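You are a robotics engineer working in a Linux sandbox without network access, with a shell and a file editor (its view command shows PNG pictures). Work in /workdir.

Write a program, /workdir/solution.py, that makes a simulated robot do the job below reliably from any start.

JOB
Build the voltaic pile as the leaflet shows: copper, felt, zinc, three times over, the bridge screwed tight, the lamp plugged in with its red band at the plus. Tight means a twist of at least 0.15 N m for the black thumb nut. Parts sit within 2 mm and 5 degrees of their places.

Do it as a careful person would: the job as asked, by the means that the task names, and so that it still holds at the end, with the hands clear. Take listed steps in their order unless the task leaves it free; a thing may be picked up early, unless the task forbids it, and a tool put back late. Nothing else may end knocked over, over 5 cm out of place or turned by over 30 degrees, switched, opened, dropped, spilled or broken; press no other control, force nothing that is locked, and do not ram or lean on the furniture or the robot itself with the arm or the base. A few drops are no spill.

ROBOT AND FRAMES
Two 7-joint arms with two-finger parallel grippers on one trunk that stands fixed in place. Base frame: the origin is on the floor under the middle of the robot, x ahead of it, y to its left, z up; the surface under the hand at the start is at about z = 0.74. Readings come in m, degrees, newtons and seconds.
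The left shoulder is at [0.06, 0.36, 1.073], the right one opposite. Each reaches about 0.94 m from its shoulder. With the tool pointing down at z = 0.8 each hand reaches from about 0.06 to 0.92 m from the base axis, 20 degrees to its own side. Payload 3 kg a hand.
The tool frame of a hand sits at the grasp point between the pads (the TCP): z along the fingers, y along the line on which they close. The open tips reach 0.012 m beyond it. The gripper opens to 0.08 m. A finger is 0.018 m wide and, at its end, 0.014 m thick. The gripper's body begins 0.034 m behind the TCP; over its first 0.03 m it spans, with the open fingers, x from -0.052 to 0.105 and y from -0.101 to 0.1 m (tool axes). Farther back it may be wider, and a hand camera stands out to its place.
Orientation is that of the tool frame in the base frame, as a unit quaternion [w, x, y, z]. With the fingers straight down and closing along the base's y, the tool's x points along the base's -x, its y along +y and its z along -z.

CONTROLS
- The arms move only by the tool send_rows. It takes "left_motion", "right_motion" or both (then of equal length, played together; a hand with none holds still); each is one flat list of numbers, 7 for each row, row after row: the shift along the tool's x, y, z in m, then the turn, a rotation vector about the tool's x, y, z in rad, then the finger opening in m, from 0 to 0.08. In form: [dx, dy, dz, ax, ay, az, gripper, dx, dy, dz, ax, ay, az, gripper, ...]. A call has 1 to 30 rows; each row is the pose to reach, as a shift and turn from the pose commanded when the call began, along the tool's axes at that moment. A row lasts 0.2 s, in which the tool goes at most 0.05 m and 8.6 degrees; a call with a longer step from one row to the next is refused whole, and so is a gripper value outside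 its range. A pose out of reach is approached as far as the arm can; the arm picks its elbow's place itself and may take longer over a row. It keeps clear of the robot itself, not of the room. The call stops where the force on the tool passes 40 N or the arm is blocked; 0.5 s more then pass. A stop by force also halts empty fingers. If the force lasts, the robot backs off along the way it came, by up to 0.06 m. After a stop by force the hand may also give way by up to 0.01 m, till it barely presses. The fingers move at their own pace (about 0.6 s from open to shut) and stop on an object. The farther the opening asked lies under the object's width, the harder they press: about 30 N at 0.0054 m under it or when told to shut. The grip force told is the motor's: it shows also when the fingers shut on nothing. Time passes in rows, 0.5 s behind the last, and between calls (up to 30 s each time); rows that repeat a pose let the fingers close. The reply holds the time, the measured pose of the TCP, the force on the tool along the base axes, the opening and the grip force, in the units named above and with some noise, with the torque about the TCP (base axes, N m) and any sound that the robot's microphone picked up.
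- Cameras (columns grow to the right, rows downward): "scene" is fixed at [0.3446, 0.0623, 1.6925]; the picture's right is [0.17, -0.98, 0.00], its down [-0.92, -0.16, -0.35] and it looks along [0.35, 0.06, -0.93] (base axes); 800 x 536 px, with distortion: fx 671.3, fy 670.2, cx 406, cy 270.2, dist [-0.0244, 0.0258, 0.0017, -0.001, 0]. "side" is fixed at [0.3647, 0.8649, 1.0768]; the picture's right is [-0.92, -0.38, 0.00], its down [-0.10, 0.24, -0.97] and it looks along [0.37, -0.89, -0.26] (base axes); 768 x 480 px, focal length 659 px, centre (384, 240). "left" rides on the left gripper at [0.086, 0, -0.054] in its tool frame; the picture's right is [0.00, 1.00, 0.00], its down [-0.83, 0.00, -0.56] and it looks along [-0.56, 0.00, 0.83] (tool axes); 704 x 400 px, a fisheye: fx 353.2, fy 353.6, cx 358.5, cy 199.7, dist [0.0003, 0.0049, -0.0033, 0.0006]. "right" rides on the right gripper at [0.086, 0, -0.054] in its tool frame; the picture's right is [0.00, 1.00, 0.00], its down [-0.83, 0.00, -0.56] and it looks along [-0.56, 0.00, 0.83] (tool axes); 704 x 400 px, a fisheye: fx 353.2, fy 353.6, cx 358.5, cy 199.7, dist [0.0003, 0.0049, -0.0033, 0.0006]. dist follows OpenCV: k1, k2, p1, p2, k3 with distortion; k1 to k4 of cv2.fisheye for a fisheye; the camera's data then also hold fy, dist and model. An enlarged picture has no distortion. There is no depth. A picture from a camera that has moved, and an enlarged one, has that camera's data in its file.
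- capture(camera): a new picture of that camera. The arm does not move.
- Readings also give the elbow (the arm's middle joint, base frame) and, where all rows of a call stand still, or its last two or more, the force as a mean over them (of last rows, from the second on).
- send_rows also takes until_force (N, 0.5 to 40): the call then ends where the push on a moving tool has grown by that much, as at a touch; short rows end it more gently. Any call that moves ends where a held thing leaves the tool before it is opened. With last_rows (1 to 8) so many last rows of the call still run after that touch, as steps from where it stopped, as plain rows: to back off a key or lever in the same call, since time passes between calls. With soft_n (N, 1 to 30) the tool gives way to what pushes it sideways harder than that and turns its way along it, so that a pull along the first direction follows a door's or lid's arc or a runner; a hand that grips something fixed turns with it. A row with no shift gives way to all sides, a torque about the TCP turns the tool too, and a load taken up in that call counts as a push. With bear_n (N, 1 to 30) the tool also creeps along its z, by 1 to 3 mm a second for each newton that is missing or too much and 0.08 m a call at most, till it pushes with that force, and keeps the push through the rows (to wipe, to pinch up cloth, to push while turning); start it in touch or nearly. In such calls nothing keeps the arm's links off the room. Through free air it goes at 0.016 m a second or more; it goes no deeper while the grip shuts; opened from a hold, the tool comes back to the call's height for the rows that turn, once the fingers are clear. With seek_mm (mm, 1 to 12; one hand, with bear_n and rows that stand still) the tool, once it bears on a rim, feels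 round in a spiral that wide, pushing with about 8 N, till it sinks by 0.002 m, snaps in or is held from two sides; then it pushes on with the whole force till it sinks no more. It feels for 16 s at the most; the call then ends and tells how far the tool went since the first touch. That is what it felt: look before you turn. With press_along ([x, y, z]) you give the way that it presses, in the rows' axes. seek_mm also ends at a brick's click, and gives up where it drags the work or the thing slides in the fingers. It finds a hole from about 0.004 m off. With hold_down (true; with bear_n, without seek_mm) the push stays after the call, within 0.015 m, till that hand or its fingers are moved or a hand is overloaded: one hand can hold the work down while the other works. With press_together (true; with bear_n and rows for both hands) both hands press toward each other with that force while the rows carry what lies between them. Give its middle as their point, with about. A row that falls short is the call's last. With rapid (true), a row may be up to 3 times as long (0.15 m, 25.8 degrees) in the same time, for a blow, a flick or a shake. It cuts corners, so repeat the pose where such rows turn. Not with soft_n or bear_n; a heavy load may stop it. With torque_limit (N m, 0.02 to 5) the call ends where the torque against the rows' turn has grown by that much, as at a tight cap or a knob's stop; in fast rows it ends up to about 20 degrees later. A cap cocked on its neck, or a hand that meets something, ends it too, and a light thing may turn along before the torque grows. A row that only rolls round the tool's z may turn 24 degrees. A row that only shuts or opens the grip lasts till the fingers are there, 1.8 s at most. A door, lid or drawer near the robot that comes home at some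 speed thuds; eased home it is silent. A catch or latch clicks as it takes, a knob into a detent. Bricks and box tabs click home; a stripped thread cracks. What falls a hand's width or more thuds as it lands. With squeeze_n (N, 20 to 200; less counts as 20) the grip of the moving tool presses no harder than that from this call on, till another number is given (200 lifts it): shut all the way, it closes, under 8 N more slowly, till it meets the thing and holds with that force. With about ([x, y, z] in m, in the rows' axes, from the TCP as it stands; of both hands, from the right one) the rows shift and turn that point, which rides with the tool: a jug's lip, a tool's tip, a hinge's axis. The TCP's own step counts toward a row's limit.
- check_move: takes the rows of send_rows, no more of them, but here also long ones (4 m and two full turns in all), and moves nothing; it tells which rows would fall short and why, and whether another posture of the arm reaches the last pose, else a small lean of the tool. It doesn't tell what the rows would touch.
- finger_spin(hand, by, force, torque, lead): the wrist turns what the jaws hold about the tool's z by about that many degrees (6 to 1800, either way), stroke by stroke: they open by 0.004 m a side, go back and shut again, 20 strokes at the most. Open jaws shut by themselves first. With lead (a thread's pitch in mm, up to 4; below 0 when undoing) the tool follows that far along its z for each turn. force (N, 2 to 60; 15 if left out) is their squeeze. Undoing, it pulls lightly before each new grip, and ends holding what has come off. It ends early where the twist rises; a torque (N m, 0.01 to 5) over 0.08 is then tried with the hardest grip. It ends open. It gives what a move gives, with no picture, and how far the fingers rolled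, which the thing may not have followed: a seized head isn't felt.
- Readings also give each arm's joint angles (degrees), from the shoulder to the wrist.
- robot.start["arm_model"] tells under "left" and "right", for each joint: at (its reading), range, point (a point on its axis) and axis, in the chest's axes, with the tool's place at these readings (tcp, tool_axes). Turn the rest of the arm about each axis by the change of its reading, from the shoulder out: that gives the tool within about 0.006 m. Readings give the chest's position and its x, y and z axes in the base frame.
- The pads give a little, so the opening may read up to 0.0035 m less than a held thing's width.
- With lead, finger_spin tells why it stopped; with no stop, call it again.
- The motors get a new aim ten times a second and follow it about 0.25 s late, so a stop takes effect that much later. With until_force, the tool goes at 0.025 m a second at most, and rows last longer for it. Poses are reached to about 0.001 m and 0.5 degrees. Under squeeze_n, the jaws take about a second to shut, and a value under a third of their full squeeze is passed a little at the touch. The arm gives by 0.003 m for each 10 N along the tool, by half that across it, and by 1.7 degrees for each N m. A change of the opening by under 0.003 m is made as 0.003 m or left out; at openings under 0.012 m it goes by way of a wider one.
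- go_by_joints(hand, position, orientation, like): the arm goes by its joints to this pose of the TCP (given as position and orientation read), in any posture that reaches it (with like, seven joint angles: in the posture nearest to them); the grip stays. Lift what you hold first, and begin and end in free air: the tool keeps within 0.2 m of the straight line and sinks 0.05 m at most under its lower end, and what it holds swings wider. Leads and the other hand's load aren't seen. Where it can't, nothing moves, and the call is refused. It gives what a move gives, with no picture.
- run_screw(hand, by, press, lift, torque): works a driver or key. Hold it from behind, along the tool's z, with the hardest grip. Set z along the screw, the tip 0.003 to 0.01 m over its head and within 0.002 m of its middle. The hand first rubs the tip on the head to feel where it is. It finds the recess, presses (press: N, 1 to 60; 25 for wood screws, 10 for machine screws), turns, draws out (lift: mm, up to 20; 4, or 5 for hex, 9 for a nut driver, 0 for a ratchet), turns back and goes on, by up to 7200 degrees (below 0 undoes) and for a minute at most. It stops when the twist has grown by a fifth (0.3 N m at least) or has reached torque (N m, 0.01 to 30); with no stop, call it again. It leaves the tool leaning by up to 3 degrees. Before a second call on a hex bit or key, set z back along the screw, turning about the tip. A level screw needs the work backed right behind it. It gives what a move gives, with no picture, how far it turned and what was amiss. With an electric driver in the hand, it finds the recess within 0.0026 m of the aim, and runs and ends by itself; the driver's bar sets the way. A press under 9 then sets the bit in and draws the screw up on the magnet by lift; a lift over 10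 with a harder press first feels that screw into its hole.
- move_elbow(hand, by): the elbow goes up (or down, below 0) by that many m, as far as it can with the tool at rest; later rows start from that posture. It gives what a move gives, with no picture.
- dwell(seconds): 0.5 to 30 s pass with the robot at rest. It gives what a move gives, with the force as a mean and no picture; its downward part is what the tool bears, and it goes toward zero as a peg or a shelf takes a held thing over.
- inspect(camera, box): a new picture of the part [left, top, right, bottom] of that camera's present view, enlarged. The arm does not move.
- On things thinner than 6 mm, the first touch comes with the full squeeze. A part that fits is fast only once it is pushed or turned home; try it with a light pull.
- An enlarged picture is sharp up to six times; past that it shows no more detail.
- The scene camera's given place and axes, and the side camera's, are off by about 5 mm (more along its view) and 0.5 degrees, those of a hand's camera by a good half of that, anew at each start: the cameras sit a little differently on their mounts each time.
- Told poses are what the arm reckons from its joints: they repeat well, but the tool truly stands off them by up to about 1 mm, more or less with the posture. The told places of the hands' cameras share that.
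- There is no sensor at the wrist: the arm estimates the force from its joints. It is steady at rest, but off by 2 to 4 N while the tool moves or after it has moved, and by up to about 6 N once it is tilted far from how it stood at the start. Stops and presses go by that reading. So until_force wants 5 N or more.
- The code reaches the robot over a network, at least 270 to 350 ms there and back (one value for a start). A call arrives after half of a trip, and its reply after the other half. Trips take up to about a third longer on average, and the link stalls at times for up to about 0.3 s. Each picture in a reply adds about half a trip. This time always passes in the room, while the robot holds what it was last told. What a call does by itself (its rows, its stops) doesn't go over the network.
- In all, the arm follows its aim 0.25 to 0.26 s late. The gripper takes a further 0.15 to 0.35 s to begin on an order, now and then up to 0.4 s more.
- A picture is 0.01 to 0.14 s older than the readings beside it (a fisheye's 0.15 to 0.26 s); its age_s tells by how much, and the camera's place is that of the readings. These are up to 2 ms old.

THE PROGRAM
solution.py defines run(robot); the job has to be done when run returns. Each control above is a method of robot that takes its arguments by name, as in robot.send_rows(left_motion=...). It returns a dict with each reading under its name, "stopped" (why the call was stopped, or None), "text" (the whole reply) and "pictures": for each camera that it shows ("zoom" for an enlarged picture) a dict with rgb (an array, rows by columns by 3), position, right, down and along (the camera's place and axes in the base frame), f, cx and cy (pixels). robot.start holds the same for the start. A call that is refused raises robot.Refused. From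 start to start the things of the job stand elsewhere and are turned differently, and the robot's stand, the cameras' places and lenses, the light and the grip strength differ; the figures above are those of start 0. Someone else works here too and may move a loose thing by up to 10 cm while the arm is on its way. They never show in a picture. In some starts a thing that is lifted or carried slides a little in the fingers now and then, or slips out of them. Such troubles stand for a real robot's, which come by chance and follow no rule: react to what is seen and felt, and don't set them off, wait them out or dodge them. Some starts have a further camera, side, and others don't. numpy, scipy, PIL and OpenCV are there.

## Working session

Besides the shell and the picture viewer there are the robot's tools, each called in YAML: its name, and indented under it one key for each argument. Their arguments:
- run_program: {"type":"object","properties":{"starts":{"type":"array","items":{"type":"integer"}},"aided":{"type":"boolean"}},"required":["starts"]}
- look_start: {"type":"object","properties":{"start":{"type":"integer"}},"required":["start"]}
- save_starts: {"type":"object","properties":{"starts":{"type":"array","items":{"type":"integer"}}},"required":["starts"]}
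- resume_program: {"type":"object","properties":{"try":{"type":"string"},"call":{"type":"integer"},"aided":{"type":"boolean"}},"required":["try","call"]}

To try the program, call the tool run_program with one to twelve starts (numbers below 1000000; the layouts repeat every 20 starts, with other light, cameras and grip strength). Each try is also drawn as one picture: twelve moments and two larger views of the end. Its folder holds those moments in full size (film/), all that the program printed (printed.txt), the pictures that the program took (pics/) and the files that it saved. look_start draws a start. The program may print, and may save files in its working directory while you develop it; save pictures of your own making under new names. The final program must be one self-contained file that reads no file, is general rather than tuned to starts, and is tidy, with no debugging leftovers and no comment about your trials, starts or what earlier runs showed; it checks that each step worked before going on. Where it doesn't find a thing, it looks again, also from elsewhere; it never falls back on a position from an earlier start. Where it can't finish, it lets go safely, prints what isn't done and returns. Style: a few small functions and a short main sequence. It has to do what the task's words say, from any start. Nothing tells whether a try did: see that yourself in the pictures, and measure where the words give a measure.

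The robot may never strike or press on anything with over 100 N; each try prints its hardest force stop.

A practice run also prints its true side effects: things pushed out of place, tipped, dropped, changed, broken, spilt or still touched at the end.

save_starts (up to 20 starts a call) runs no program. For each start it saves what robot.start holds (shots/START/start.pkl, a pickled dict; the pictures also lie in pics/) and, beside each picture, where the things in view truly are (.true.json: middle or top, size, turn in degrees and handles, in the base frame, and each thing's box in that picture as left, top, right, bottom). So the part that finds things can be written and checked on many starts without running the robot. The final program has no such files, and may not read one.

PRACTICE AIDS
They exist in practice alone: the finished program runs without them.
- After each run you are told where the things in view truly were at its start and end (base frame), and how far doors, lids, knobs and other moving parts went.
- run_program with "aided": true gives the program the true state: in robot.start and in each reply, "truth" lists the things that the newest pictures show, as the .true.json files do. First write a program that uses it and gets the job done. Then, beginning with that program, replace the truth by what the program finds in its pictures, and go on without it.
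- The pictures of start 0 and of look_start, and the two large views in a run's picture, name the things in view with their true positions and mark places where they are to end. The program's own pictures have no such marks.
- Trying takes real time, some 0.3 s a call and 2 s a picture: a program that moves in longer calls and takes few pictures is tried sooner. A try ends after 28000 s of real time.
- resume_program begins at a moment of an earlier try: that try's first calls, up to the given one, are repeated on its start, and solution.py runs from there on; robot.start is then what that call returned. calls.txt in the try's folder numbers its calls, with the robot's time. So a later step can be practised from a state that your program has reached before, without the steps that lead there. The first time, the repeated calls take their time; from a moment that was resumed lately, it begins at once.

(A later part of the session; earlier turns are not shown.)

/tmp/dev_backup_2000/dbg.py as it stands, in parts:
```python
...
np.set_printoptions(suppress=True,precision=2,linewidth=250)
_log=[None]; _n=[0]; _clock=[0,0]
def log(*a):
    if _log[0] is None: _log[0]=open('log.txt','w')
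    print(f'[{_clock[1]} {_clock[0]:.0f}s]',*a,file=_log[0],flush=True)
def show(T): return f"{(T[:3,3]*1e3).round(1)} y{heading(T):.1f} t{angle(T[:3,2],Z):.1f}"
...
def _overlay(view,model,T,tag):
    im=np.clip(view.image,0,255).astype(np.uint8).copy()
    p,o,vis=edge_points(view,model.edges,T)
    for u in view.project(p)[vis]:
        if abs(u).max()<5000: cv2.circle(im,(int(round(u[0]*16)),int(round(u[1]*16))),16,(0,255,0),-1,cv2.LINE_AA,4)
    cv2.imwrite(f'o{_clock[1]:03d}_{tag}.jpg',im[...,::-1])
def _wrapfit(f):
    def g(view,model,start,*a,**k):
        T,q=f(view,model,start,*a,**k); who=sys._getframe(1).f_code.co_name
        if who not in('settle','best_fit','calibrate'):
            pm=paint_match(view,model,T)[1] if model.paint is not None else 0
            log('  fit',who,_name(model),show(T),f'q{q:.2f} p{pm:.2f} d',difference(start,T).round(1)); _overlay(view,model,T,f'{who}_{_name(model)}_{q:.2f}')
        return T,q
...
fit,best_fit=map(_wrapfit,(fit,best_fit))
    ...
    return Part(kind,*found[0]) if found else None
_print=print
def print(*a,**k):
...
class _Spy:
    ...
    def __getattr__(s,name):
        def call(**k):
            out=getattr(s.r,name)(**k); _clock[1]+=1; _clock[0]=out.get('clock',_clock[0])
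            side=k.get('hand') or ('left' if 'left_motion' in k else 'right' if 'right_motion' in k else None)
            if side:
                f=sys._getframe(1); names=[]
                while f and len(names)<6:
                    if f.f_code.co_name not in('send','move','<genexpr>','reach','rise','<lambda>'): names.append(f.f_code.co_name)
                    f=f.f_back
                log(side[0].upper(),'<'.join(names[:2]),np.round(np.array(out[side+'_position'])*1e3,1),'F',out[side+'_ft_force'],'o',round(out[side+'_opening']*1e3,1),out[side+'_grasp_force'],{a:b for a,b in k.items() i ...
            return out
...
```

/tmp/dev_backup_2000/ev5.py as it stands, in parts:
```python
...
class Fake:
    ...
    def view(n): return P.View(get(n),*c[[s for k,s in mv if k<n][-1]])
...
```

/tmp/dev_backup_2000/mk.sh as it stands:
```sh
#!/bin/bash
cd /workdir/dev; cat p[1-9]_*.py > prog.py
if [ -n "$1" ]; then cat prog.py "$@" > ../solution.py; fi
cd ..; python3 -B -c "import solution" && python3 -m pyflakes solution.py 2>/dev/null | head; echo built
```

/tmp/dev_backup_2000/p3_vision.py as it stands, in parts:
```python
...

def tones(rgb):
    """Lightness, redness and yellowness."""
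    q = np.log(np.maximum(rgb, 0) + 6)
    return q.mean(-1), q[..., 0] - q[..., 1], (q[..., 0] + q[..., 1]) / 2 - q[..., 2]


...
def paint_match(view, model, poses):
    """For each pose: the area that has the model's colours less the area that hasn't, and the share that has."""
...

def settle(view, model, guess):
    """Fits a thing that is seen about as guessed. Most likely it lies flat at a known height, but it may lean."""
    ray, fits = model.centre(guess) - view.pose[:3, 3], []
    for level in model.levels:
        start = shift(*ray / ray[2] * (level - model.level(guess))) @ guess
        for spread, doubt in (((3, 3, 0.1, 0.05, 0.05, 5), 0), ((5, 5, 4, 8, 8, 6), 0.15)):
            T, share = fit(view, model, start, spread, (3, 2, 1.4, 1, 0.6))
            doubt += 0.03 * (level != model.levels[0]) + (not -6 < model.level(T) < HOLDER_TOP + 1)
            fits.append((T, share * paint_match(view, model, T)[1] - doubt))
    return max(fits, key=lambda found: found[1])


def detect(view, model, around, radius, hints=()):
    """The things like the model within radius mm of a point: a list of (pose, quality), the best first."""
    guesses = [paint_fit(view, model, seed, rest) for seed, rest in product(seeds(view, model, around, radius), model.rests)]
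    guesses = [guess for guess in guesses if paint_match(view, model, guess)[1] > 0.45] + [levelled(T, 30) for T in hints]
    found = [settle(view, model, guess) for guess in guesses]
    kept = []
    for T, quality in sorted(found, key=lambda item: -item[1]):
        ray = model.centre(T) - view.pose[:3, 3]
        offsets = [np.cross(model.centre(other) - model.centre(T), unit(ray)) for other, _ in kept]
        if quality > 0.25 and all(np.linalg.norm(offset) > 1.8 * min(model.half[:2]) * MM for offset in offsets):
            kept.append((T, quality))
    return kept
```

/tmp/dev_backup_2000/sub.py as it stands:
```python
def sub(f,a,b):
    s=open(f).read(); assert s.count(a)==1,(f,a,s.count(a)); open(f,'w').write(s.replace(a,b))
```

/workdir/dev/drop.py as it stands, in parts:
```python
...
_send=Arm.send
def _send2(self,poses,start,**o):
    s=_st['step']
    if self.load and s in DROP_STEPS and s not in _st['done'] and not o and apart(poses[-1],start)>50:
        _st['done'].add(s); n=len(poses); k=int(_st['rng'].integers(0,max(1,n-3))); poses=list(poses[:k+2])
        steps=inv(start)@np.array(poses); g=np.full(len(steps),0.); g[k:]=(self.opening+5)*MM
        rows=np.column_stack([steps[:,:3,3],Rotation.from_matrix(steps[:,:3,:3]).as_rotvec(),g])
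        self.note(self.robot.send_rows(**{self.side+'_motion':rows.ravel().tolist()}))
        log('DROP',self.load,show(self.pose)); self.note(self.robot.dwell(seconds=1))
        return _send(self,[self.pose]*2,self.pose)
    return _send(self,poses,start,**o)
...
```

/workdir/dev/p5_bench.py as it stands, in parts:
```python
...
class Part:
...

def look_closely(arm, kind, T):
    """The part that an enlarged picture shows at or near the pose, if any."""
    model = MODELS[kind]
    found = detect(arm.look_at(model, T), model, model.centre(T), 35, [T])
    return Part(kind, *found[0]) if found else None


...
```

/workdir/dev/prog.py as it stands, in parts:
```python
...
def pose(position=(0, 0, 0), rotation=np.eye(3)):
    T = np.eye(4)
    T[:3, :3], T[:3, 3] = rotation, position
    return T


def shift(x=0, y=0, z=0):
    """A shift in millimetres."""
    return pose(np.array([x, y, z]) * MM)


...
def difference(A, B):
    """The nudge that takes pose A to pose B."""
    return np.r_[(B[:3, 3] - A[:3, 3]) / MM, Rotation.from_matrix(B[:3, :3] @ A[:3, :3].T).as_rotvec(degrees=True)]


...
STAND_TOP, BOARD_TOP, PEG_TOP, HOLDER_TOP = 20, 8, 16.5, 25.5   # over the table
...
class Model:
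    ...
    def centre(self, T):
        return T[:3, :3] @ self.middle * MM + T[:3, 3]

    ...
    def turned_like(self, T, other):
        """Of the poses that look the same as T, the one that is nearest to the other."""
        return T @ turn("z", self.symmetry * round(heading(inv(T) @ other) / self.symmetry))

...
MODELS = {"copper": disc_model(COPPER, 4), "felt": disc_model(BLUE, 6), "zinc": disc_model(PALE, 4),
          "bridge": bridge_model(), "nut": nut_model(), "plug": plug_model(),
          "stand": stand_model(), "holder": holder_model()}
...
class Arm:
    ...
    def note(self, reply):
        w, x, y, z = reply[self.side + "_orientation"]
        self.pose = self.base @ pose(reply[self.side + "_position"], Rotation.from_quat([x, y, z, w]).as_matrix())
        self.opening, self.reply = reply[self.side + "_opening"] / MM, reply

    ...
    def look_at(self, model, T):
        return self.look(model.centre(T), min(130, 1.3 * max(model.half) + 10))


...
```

View /workdir/v/a.png

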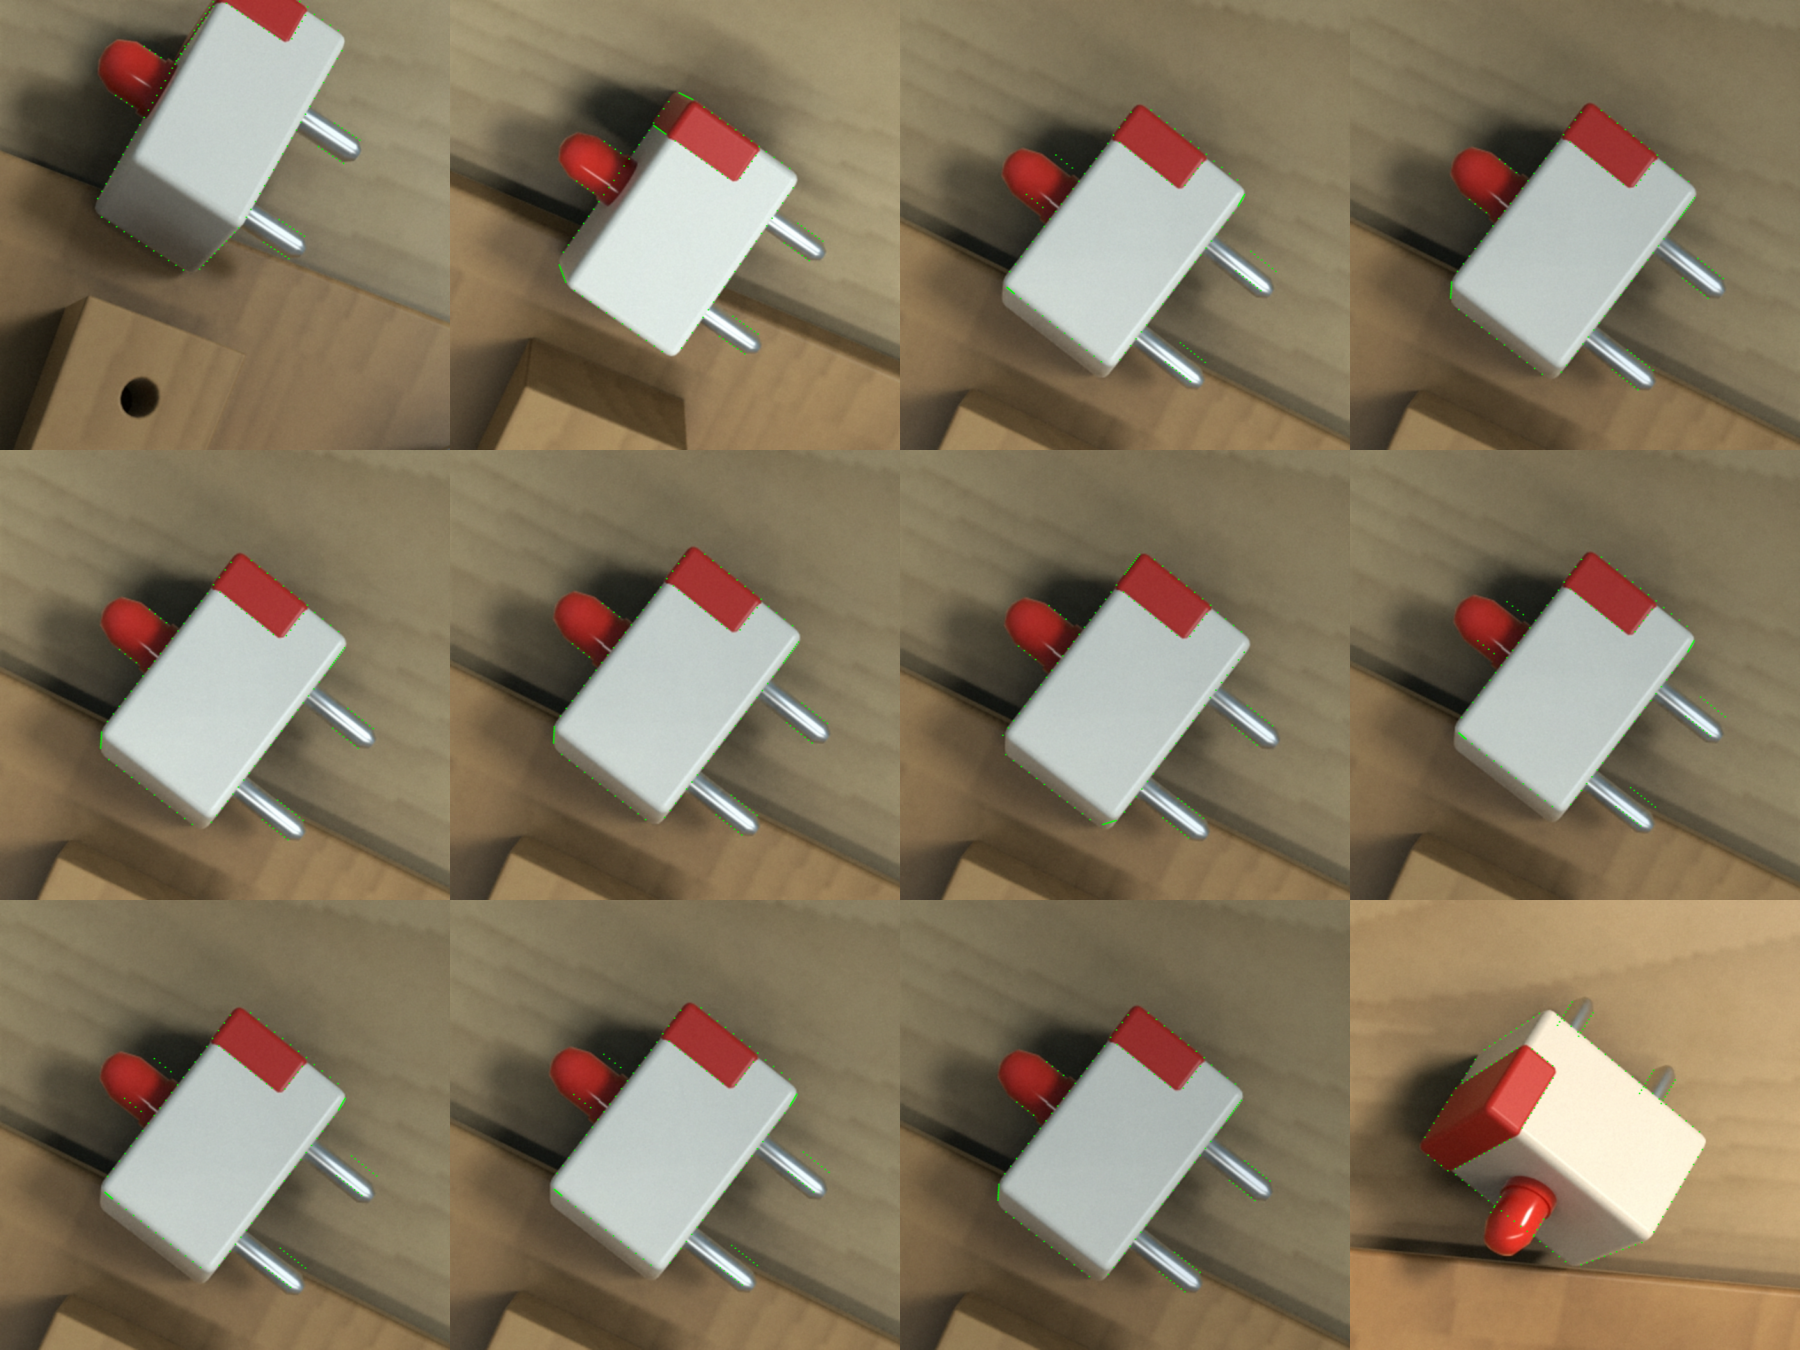

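```bash
cd /workdir/dev; cat > e.py <<'E'
from sub import sub
s=open('p3_vision.py').read()
a=s.index('def settle('); b=s.index('def detect(')
s=s[:a]+'''def rated(view, model, T, share, doubt):
    """A fitted pose with its quality."""
    return T, share * paint_match(view, model, T)[1] - doubt - (not -6 < model.level(T) < HOLDER_TOP + 1)


def settle(view, model, guess):
    """Fits a thing that is seen about as guessed. Most likely it lies flat at a known height, but it may lean."""
    ray, fits = model.centre(guess) - view.pose[:3, 3], []
    for level in model.levels:
        start = shift(*ray / ray[2] * (level - model.level(guess))) @ guess
        for spread, doubt in ((FLAT, 0), (LEANING, 0.15)):
            T, share = fit(view, model, start, spread, (3, 2, 1.4, 1, 0.6))
            fits.append(rated(view, model, T, share, doubt + 0.03 * (level != model.levels[0])))
    return max(fits, key=lambda found: found[1])


'''+s[b:]
s=s.replace('''def tones(rgb):''','''FLAT, LEANING = np.array([3, 3, 0.1, 0.05, 0.05, 5]), np.array([4, 4, 4, 9, 9, 6])     # how far a guess may be off


def tones(rgb):''')
open('p3_vision.py','w').write(s)
sub('p5_bench.py','''    found = detect(arm.look_at(model, T), model, model.centre(T), 35, [T])
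    return Part(kind, *found[0]) if found else None
''','''    view = arm.look_at(model, T)
    for best in detect(view, model, model.centre(T), 35, [T]):
        leaning = rated(view, model, *best_fit(view, model, best[0], LEANING, enough=0.9), 0.15)
        return Part(kind, *max(best, leaning, key=lambda found: found[1]))
''')
s=open('dbg.py').read()
a=s.index('def look_closely('); b=s.index('_print=print')
s=s[:a]+'''_lc=look_closely; _la=Arm.look_at; _lastview=[None]
def _la2(s,*a): _lastview[0]=_la(s,*a); return _lastview[0]
Arm.look_at=_la2
def look_closely(arm,kind,T):
    model=MODELS[kind]; p=_lc(arm,kind,T); view=_lastview[0]; who=sys._getframe(1).f_code.co_name
    U,q=(p.pose,p.quality) if p else (T,0)
    log('  fit',who,kind,show(U),f'q{q:.2f} p{paint_match(view,model,U)[1]:.2f} d',difference(T,model.turned_like(U,T)).round(1)); _overlay(view,model,U,f'{who}_{kind}_{q:.2f}')
    return p
'''+s[b:]
s=s.replace("if who not in('settle','best_fit','calibrate'):","if who not in('settle','best_fit','calibrate','look_closely'):")
s=s.replace("            if side:\n","""            if 'truth' in out: _truth[:]=[out['truth']]
            if side:
""").replace("_log=[None];","_truth=[]; _log=[None];")
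open('dbg.py','w').write(s)
sub('drop.py','''        return _send(self,[self.pose]*2,self.pose)''','''        self.note(self.robot.dwell(seconds=2)); r=self.robot.capture(camera='scene'); t=r.get('truth') or []
        if isinstance(t,dict): t=t.get('things',t)
        log('TRUTH',[(x['centre'],x['tilt']) for x in t if self.load in x['name'] and 'board' not in x['name']])
        return _send(self,[self.pose]*2,self.pose)''')
E
python3 e.py; ./mk.sh dbg.py drop.py
```

```text
built
```

run_program:
  starts: [17,18,19,0,1,2]
  aided: true

```text
start 17: the program ran to its end; ended at 715 s after 329 calls; force stops 1, the hardest at 40 N; side effects: none; picture: runs/037_start17/film.png
truly, at the start (base frame, m): pile stand middle [0.552, 0.097, 0.78], turned 161.0 degrees; copper disc middle [0.718, 0.335, 0.759], turned -92.0 degrees; felt disc middle [0.574, 0.341, 0.76], turned -92.0 degrees; zinc disc middle [0.576, -0.125, 0.759], turned -91.0 degrees; copper disc middle [0.571, 0.265, 0.759], turned -92.0 degrees; felt disc middle [0.719, -0.128, 0.76], turned -91.0 degrees; zinc disc middle [0.643, 0.262, 0.759], turned -92.0 degrees; copper disc middle [0.648, -0.127, 0.759], turned -91.0 degrees; felt disc middle [0.715, 0.259, 0.76], turned -92.0 degrees; zinc disc middle [0.646, 0.338, 0.759], turned -92.0 degrees; brass bridge middle [0.696, -0.195, 0.759], turned -1.0 degrees; black thumb nut middle [0.693, -0.243, 0.755], turned 46.0 degrees; black thumb nut middle [0.635, -0.248, 0.755], turned -91.0 degrees; lamp plug middle [0.52, -0.238, 0.755], turned 179.0 degrees; fittings board middle [0.647, -0.18, 0.753], turned -91.0 degrees; disc board middle [0.645, 0.3, 0.75], turned -92.0 degrees
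truly, at the end (base frame, m): pile stand middle [0.552, 0.097, 0.78], turned 161.0 degrees; copper disc middle [0.63, 0.114, 0.762], turned -124.0 degrees; felt disc middle [0.585, 0.285, 0.762], turned -94.0 degrees; zinc disc middle [0.576, -0.125, 0.759], turned -91.0 degrees; copper disc middle [0.571, 0.265, 0.759], turned -92.0 degrees; felt disc middle [0.719, -0.128, 0.76], turned -91.0 degrees; zinc disc middle [0.643, 0.262, 0.759], turned -92.0 degrees; copper disc middle [0.611, 0.076, 0.767], turned -76.0 degrees; felt disc middle [0.611, 0.077, 0.772], turned -113.0 degrees; zinc disc middle [0.611, 0.077, 0.777], turned -101.0 degrees; brass bridge middle [0.696, -0.195, 0.759], turned -1.0 degrees; black thumb nut middle [0.693, -0.243, 0.755], turned 46.0 degrees; black thumb nut middle [0.635, -0.248, 0.755], turned -91.0 degrees; lamp plug middle [0.52, -0.238, 0.755], turned 179.0 degrees; orange t-shirt middle [0.589, 0.647, 0.771], its own corners (two of the hem, then the upper outer ends) [[0.621, 0.658, 0.749], [0.595, 0.665, 0.741], [0.531, 0.733, 0.741], [0.616, 0.547, 0.742]], the middle of its top edge [0.545, 0.63, 0.742], 21% lying open; disc board middle [0.645, 0.3, 0.75], turned -92.0 degrees
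Step 1: the part slipped out of the fingers.
Step 2: the part slipped out of the fingers.
Step 3: the part slipped out of the fingers.
Step 4: no hand can take the copper where it lies.
Step 4: no hand can take the copper where it lies.
Step 4: no hand can take the copper where it lies.
Step 4: no hand can take the copper where it lies.
Step 4: no hand can take the copper where it lies.
Step 4: no hand can take the copper where it lies.
Step 4: no hand can take the copper where it lies.
Step 4: no hand can take the copper where it lies.
Step 4: no hand can take the copper where it lies.
Step 4: no hand can take the copper where it lies.
Giving up: the copper wouldn't go on.
Not done: copper, felt, zinc, copper, felt, zinc, bridge, nut, nut, plug.

start 18: the program ran to its end; ended at 1045 s after 477 calls; force stops 0; side effects: none; picture: runs/037_start18/film.png
truly, at the start (base frame, m): pile stand middle [0.649, -0.012, 0.78], turned 6.0 degrees; copper disc middle [0.745, 0.292, 0.759], turned -88.0 degrees; felt disc middle [0.602, 0.287, 0.76], turned -88.0 degrees; zinc disc middle [0.612, -0.179, 0.759], turned -85.0 degrees; copper disc middle [0.604, 0.212, 0.759], turned -88.0 degrees; felt disc middle [0.755, -0.167, 0.76], turned -85.0 degrees; zinc disc middle [0.676, 0.214, 0.759], turned -88.0 degrees; copper disc middle [0.684, -0.173, 0.759], turned -85.0 degrees; felt disc middle [0.748, 0.216, 0.76], turned -88.0 degrees; zinc disc middle [0.674, 0.29, 0.759], turned -88.0 degrees; brass bridge middle [0.739, -0.237, 0.759], turned 5.0 degrees; black thumb nut middle [0.728, -0.3, 0.755], turned -165.0 degrees; black thumb nut middle [0.684, -0.295, 0.755], turned -85.0 degrees; lamp plug middle [0.534, -0.213, 0.75],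 turned 91.0 degrees; disc board middle [0.675, 0.252, 0.75], turned -88.0 degrees; fittings board middle [0.688, -0.226, 0.753], turned -85.0 degrees
truly, at the end (base frame, m): pile stand middle [0.649, -0.011, 0.78], turned 6.0 degrees; copper disc middle [0.588, -0.018, 0.781], turned -63.0 degrees; felt disc middle [0.579, -0.03, 0.818], turned -34.0 degrees; zinc disc middle [0.587, -0.019, 0.777], turned -63.0 degrees; copper disc middle [0.587, -0.017, 0.767], turned -113.0 degrees; felt disc middle [0.587, -0.018, 0.786], turned -85.0 degrees; zinc disc middle [0.587, -0.019, 0.791], turned -109.0 degrees; copper disc middle [0.587, -0.018, 0.795], turned 172.0 degrees; felt disc middle [0.587, -0.018, 0.772], turned -119.0 degrees; zinc disc middle [0.663, 0.255, 0.75], turned -92.0 degrees; brass bridge middle [0.739, -0.237, 0.759], turned 5.0 degrees; black thumb nut middle [0.728, -0.3, 0.755], turned -165.0 degrees; black thumb nut middle [0.684, -0.295, 0.755], turned -85.0 degrees; lamp plug middle [0.534, -0.213, 0.75], turned 91.0 degrees; orange t-shirt middle [0.639, 0.597, 0.771], its own corners (two of the hem, then the upper outer ends) [[0.671, 0.608, 0.749], [0.645, 0.615, 0.741], [0.581, 0.683, 0.741], [0.666, 0.497, 0.742]], the middle of its top edge [0.595, 0.58, 0.742], 21% lying open; fittings board middle [0.688, -0.226, 0.753], turned -85.0 degrees
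Step 1: the part slipped out of the fingers.
Step 1: the part slipped out of the fingers.
Step 2: the part slipped out of the fingers.
Step 3: the part slipped out of the fingers.
Step 4: the part slipped out of the fingers.
Step 5: the part slipped out of the fingers.
Step 6: the part slipped out of the fingers.
Step 7: no hand can take the copper where it lies.
Step 7: no hand can take the copper where it lies.
Step 7: no hand can take the copper where it lies.
Step 7: no hand can take the copper where it lies.
Step 7: no hand can take the copper where it lies.
Step 7: no hand can take the copper where it lies.
Step 7: no hand can take the copper where it lies.
Step 7: no hand can take the copper where it lies.
Step 7: the part slipped out of the fingers.
Step 8: the part slipped out of the fingers.
Step 9: no hand can take the zinc where it lies.
Step 9: no hand can take the zinc where it lies.
Step 9: no hand can take the zinc where it lies.
Step 9: no hand can take the zinc where it lies.
Step 9: no hand can take the zinc where it lies.
Step 9: no hand can take the zinc where it lies.
Step 9: no hand can take the zinc where it lies.
Step 9: no hand can take the zinc where it lies.
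Step 9: no hand can take the zinc where it lies.
Step 9: no hand can take the zinc where it lies.
Giving up: the zinc wouldn't go on.
Not done: zinc, bridge, nut, nut, plug.

start 19: the program ran to its end; ended at 1076 s after 459 calls; force stops 1, the hardest at 40 N; side effects: none; picture: runs/037_start19/film.png
truly, at the start (base frame, m): pile stand middle [0.64, 0.113, 0.78], turned 5.0 degrees; copper disc middle [0.715, 0.36, 0.759], turned -97.0 degrees; felt disc middle [0.572, 0.378, 0.76], turned -97.0 degrees; zinc disc middle [0.544, -0.129, 0.759], turned -86.0 degrees; copper disc middle [0.562, 0.303, 0.759], turned -97.0 degrees; felt disc middle [0.688, -0.118, 0.76], turned -86.0 degrees; zinc disc middle [0.634, 0.294, 0.759], turned -97.0 degrees; copper disc middle [0.616, -0.124, 0.759], turned -86.0 degrees; felt disc middle [0.705, 0.285, 0.76], turned -97.0 degrees; zinc disc middle [0.643, 0.369, 0.759], turned -97.0 degrees; brass bridge middle [0.671, -0.188, 0.759], turned 4.0 degrees; black thumb nut middle [0.667, -0.25, 0.755], turned 79.0 degrees; black thumb nut middle [0.616, -0.246, 0.755], turned -86.0 degrees; lamp plug middle [0.504, -0.221, 0.756], turned -176.0 degrees; fittings board middle [0.62, -0.176, 0.753], turned -86.0 degrees; disc board middle [0.638, 0.332, 0.75], turned -97.0 degrees
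truly, at the end (base frame, m): pile stand middle [0.632, 0.114, 0.78], turned 5.0 degrees; copper disc middle [0.57, 0.108, 0.767], turned -123.0 degrees; felt disc middle [0.57, 0.108, 0.772], turned -130.0 degrees; zinc disc middle [0.57, 0.108, 0.791], turned -70.0 degrees; copper disc middle [0.571, 0.108, 0.795], turned -77.0 degrees; felt disc middle [0.57, 0.108, 0.786], turned -72.0 degrees; zinc disc middle [0.577, 0.062, 0.762], turned -115.0 degrees; copper disc middle [0.57, 0.108, 0.781], turned -88.0 degrees; felt disc middle [0.597, 0.145, 0.763], turned -117.0 degrees; zinc disc middle [0.57, 0.108, 0.777], turned -147.0 degrees; brass bridge middle [0.671, -0.188, 0.759], turned 4.0 degrees; black thumb nut middle [0.667, -0.25, 0.755], turned 79.0 degrees; black thumb nut middle [0.616, -0.246, 0.755], turned -86.0 degrees; lamp plug middle [0.504, -0.221, 0.756], turned -176.0 degrees; orange t-shirt middle [0.589, 0.647, 0.771], its own corners (two of the hem, then the upper outer ends) [[0.621, 0.658, 0.749], [0.595, 0.665, 0.741], [0.531, 0.733, 0.741], [0.616, 0.547, 0.742]], the middle of its top edge [0.545, 0.63, 0.742], 21% lying open; disc board middle [0.639, 0.332, 0.75], turned -97.0 degrees
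Step 1: the part slipped out of the fingers.
Step 2: the part slipped out of the fingers.
Step 3: the part slipped out of the fingers.
Step 3: the zinc caught on the way in.
Step 4: the part slipped out of the fingers.
Step 4: the part slipped out of the fingers.
Step 5: the part slipped out of the fingers.
Step 6: the part slipped out of the fingers.
Step 6: the part slipped out of the fingers.
Step 7: the part slipped out of the fingers.
Step 8: no hand can take the felt where it lies.
Step 8: no hand can take the felt where it lies.
Step 8: no hand can take the felt where it lies.
Step 8: no hand can take the felt where it lies.
Step 8: no hand can take the felt where it lies.
Step 8: no hand can take the felt where it lies.
Step 8: no hand can take the felt where it lies.
Step 8: no hand can take the felt where it lies.
Step 8: no hand can take the felt where it lies.
Step 8: no hand can take the felt where it lies.
Giving up: the felt wouldn't go on.
Not done: felt, zinc, bridge, nut, nut, plug.

start 0: the program ran to its end; ended at 754 s after 347 calls; force stops 0; side effects: none; picture: runs/037_start0/film.png
truly, at the start (base frame, m): pile stand middle [0.664, 0.131, 0.78], turned 117.0 degrees; copper disc middle [0.812, 0.395, 0.759], turned -87.0 degrees; felt disc middle [0.669, 0.388, 0.76], turned -87.0 degrees; zinc disc middle [0.663, -0.072, 0.759], turned -90.0 degrees; copper disc middle [0.672, 0.312, 0.759], turned -87.0 degrees; felt disc middle [0.807, -0.072, 0.76], turned -90.0 degrees; zinc disc middle [0.744, 0.316, 0.759], turned -87.0 degrees; copper disc middle [0.735, -0.072, 0.759], turned -90.0 degrees; felt disc middle [0.816, 0.319, 0.76], turned -87.0 degrees; zinc disc middle [0.74, 0.392, 0.759], turned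 -87.0 degrees; brass bridge middle [0.785, -0.14, 0.759], turned 0.0 degrees; black thumb nut middle [0.778, -0.191, 0.755], turned 160.0 degrees; black thumb nut middle [0.695, -0.187, 0.755], turned -34.0 degrees; lamp plug middle [0.599, -0.166, 0.75], turned 176.0 degrees; fittings board middle [0.735, -0.125, 0.753], turned -90.0 degrees; disc board middle [0.742, 0.354, 0.75], turned -87.0 degrees
truly, at the end (base frame, m): pile stand middle [0.664, 0.131, 0.78], turned 117.0 degrees; copper disc middle [0.806, 0.38, 0.757], turned -88.0 degrees; felt disc middle [0.644, 0.092, 0.763], turned -105.0 degrees; zinc disc middle [0.71, -0.04, 0.75], turned 125.0 degrees; copper disc middle [0.692, 0.076, 0.767], turned -97.0 degrees; felt disc middle [0.693, 0.076, 0.786], turned -68.0 degrees; zinc disc middle [0.692, 0.076, 0.777], turned -109.0 degrees; copper disc middle [0.693, 0.077, 0.781], turned -173.0 degrees; felt disc middle [0.692, 0.076, 0.772], turned -109.0 degrees; zinc disc middle [0.63, -0.007, 0.742], turned -18.0 degrees; brass bridge middle [0.785, -0.14, 0.759], turned 0.0 degrees; black thumb nut middle [0.778, -0.191, 0.755], turned 160.0 degrees; black thumb nut middle [0.695, -0.187, 0.755], turned -34.0 degrees; lamp plug middle [0.599, -0.166, 0.75], turned 176.0 degrees
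Step 1: the part slipped out of the fingers.
Step 2: the part slipped out of the fingers.
Step 3: the part slipped out of the fingers.
Step 4: the part slipped out of the fingers.
Step 5: the part slipped out of the fingers.
Step 6: the part slipped out of the fingers.
Step 6: no hand can take the zinc where it lies.
Step 6: no hand can take the zinc where it lies.
Step 6: no hand can take the zinc where it lies.
Step 6: no hand can take the zinc where it lies.
Step 6: no hand can take the zinc where it lies.
Step 6: no hand can take the zinc where it lies.
Step 6: no hand can take the zinc where it lies.
Step 6: no hand can take the zinc where it lies.
Step 6: no hand can take the zinc where it lies.
Giving up: the zinc wouldn't go on.
Not done: zinc, copper, felt, zinc, bridge, nut, nut, plug.

start 1: the program ran to its end; ended at 763 s after 377 calls; force stops 0; side effects: none; picture: runs/037_start1/film.png
truly, at the start (base frame, m): pile stand middle [0.568, 0.141, 0.78], turned -29.0 degrees; copper disc middle [0.695, 0.385, 0.759], turned -91.0 degrees; felt disc middle [0.551, 0.388, 0.76], turned -91.0 degrees; zinc disc middle [0.562, -0.077, 0.759], turned -89.0 degrees; copper disc middle [0.55, 0.312, 0.759], turned -91.0 degrees; felt disc middle [0.706, -0.074, 0.76], turned -89.0 degrees; zinc disc middle [0.622, 0.31, 0.759], turned -91.0 degrees; copper disc middle [0.634, -0.075, 0.759], turned -89.0 degrees; felt disc middle [0.694, 0.309, 0.76], turned -91.0 degrees; zinc disc middle [0.623, 0.386, 0.759], turned -91.0 degrees; brass bridge middle [0.686, -0.142, 0.759], turned 1.0 degrees; black thumb nut middle [0.69, -0.185, 0.755], turned 144.0 degrees; black thumb nut middle [0.611, -0.195, 0.755], turned 13.0 degrees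; lamp plug middle [0.467, -0.128, 0.75], turned -96.0 degrees; fittings board middle [0.635, -0.128, 0.753], turned -89.0 degrees; disc board middle [0.623, 0.348, 0.75], turned -91.0 degrees
truly, at the end (base frame, m): pile stand middle [0.568, 0.141, 0.78], turned -29.0 degrees; copper disc middle [0.514, 0.172, 0.781], turned 107.0 degrees; felt disc middle [0.514, 0.171, 0.772], turned -124.0 degrees; zinc disc middle [0.504, 0.295, 0.748], turned -150.0 degrees; copper disc middle [0.514, 0.172, 0.767], turned -120.0 degrees; felt disc middle [0.537, 0.134, 0.763], turned -44.0 degrees; zinc disc middle [0.514, 0.171, 0.791], turned -95.0 degrees; copper disc middle [0.618, -0.04, 0.75], turned -86.0 degrees; felt disc middle [0.514, 0.171, 0.786], turned -19.0 degrees; zinc disc middle [0.514, 0.171, 0.777], turned -118.0 degrees; brass bridge middle [0.686, -0.142, 0.759], turned 1.0 degrees; black thumb nut middle [0.69, -0.185, 0.755], turned 144.0 degrees; black thumb nut middle [0.611, -0.195, 0.755], turned 13.0 degrees; lamp plug middle [0.467, -0.128, 0.75], turned -96.0 degrees; disc board middle [0.623, 0.348, 0.75], turned -91.0 degrees; orange t-shirt middle [0.589, 0.697, 0.771], its own corners (two of the hem, then the upper outer ends) [[0.621, 0.708, 0.749], [0.595, 0.715, 0.741], [0.531, 0.783, 0.741], [0.616, 0.597, 0.742]], the middle of its top edge [0.545, 0.68, 0.742], 21% lying open
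Step 1: the part slipped out of the fingers.
Step 2: the part slipped out of the fingers.
Step 3: the part slipped out of the fingers.
Step 4: the part slipped out of the fingers.
Step 5: the part slipped out of the fingers.
Step 6: the part slipped out of the fingers.
Step 7: no hand can take the copper where it lies.
Step 7: no hand can take the copper where it lies.
Step 7: no hand can take the copper where it lies.
Step 7: no hand can take the copper where it lies.
Step 7: no hand can take the copper where it lies.
Step 7: no hand can take the copper where it lies.
Step 7: no hand can take the copper where it lies.
Step 7: no hand can take the copper where it lies.
Step 7: no hand can take the copper where it lies.
Step 7: no hand can take the copper where it lies.
Giving up: the copper wouldn't go on.
Not done: copper, felt, zinc, bridge, nut, nut, plug.

start 2: the program ran to its end; ended at 952 s after 430 calls; force stops 1, the hardest at 40 N; side effects: none; picture: runs/037_start2/film.png
truly, at the start (base frame, m): pile stand middle [0.668, -0.012, 0.78], turned -105.0 degrees; copper disc middle [0.767, 0.249, 0.759], turned -93.0 degrees; felt disc middle [0.623, 0.256, 0.76], turned -93.0 degrees; zinc disc middle [0.613, -0.222, 0.759], turned -90.0 degrees; copper disc middle [0.62, 0.18, 0.759], turned -93.0 degrees; felt disc middle [0.757, -0.222, 0.76], turned -90.0 degrees; zinc disc middle [0.692, 0.177, 0.759], turned -93.0 degrees; copper disc middle [0.685, -0.222, 0.759], turned -90.0 degrees; felt disc middle [0.764, 0.173, 0.76], turned -93.0 degrees; zinc disc middle [0.695, 0.252, 0.759], turned -93.0 degrees; brass bridge middle [0.735, -0.29, 0.759], turned 0.0 degrees; black thumb nut middle [0.75, -0.344, 0.755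], turned -90.0 degrees; black thumb nut middle [0.688, -0.352, 0.755], turned -152.0 degrees; lamp plug middle [0.535, -0.289, 0.75], turned -23.0 degrees; disc board middle [0.693, 0.214, 0.75], turned -93.0 degrees; orange t-shirt middle [0.639, 0.547, 0.771], its own corners (two of the hem, then the upper outer ends) [[0.671, 0.558, 0.749], [0.645, 0.565, 0.741], [0.581, 0.633, 0.741], [0.666, 0.447, 0.742]], the middle of its top edge [0.595, 0.53, 0.742], 21% lying open
truly, at the end (base frame, m): pile stand middle [0.668, -0.012, 0.78], turned -105.0 degrees; copper disc middle [0.684, 0.048, 0.769], turned -122.0 degrees; felt disc middle [0.685, 0.048, 0.775], turned -107.0 degrees; zinc disc middle [0.684, 0.048, 0.779], turned -68.0 degrees; copper disc middle [0.698, 0.017, 0.765], turned 41.0 degrees; felt disc middle [0.731, -0.124, 0.743], turned -82.0 degrees; zinc disc middle [0.566, 0.029, 0.742], turned -121.0 degrees; copper disc middle [0.684, 0.048, 0.783], turned 94.0 degrees; felt disc middle [0.684, 0.048, 0.789], turned -108.0 degrees; zinc disc middle [0.684, 0.048, 0.794], turned -110.0 degrees; brass bridge middle [0.735, -0.29, 0.759], turned 0.0 degrees; black thumb nut middle [0.75, -0.344, 0.755], turned -90.0 degrees; black thumb nut middle [0.688, -0.352, 0.755], turned -152.0 degrees; lamp plug middle [0.535, -0.289, 0.75], turned -23.0 degrees; orange t-shirt middle [0.639, 0.547, 0.771], its own corners (two of the hem, then the upper outer ends) [[0.671, 0.558, 0.749], [0.645, 0.565, 0.741], [0.581, 0.633, 0.741], [0.666, 0.447, 0.742]], the middle of its top edge [0.595, 0.53, 0.742], 21% lying open; fittings board middle [0.685, -0.275, 0.753], turned -90.0 degrees
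Step 1: the part slipped out of the fingers.
Step 1: the part slipped out of the fingers.
Step 2: the part slipped out of the fingers.
Step 3: the part slipped out of the fingers.
Step 4: the part slipped out of the fingers.
Step 5: the part slipped out of the fingers.
Step 6: the part slipped out of the fingers.
Step 7: no hand can take the copper where it lies.
Step 7: no hand can take the copper where it lies.
Step 7: no hand can take the copper where it lies.
Step 7: no hand can take the copper where it lies.
Step 7: no hand can take the copper where it lies.
Step 7: no hand can take the copper where it lies.
Step 7: no hand can take the copper where it lies.
Step 7: no hand can take the copper where it lies.
Step 7: no hand can take the copper where it lies.
Step 7: no hand can take the copper where it lies.
Giving up: the copper wouldn't go on.
Not done: copper, felt, zinc, bridge, nut, nut, plug.
```

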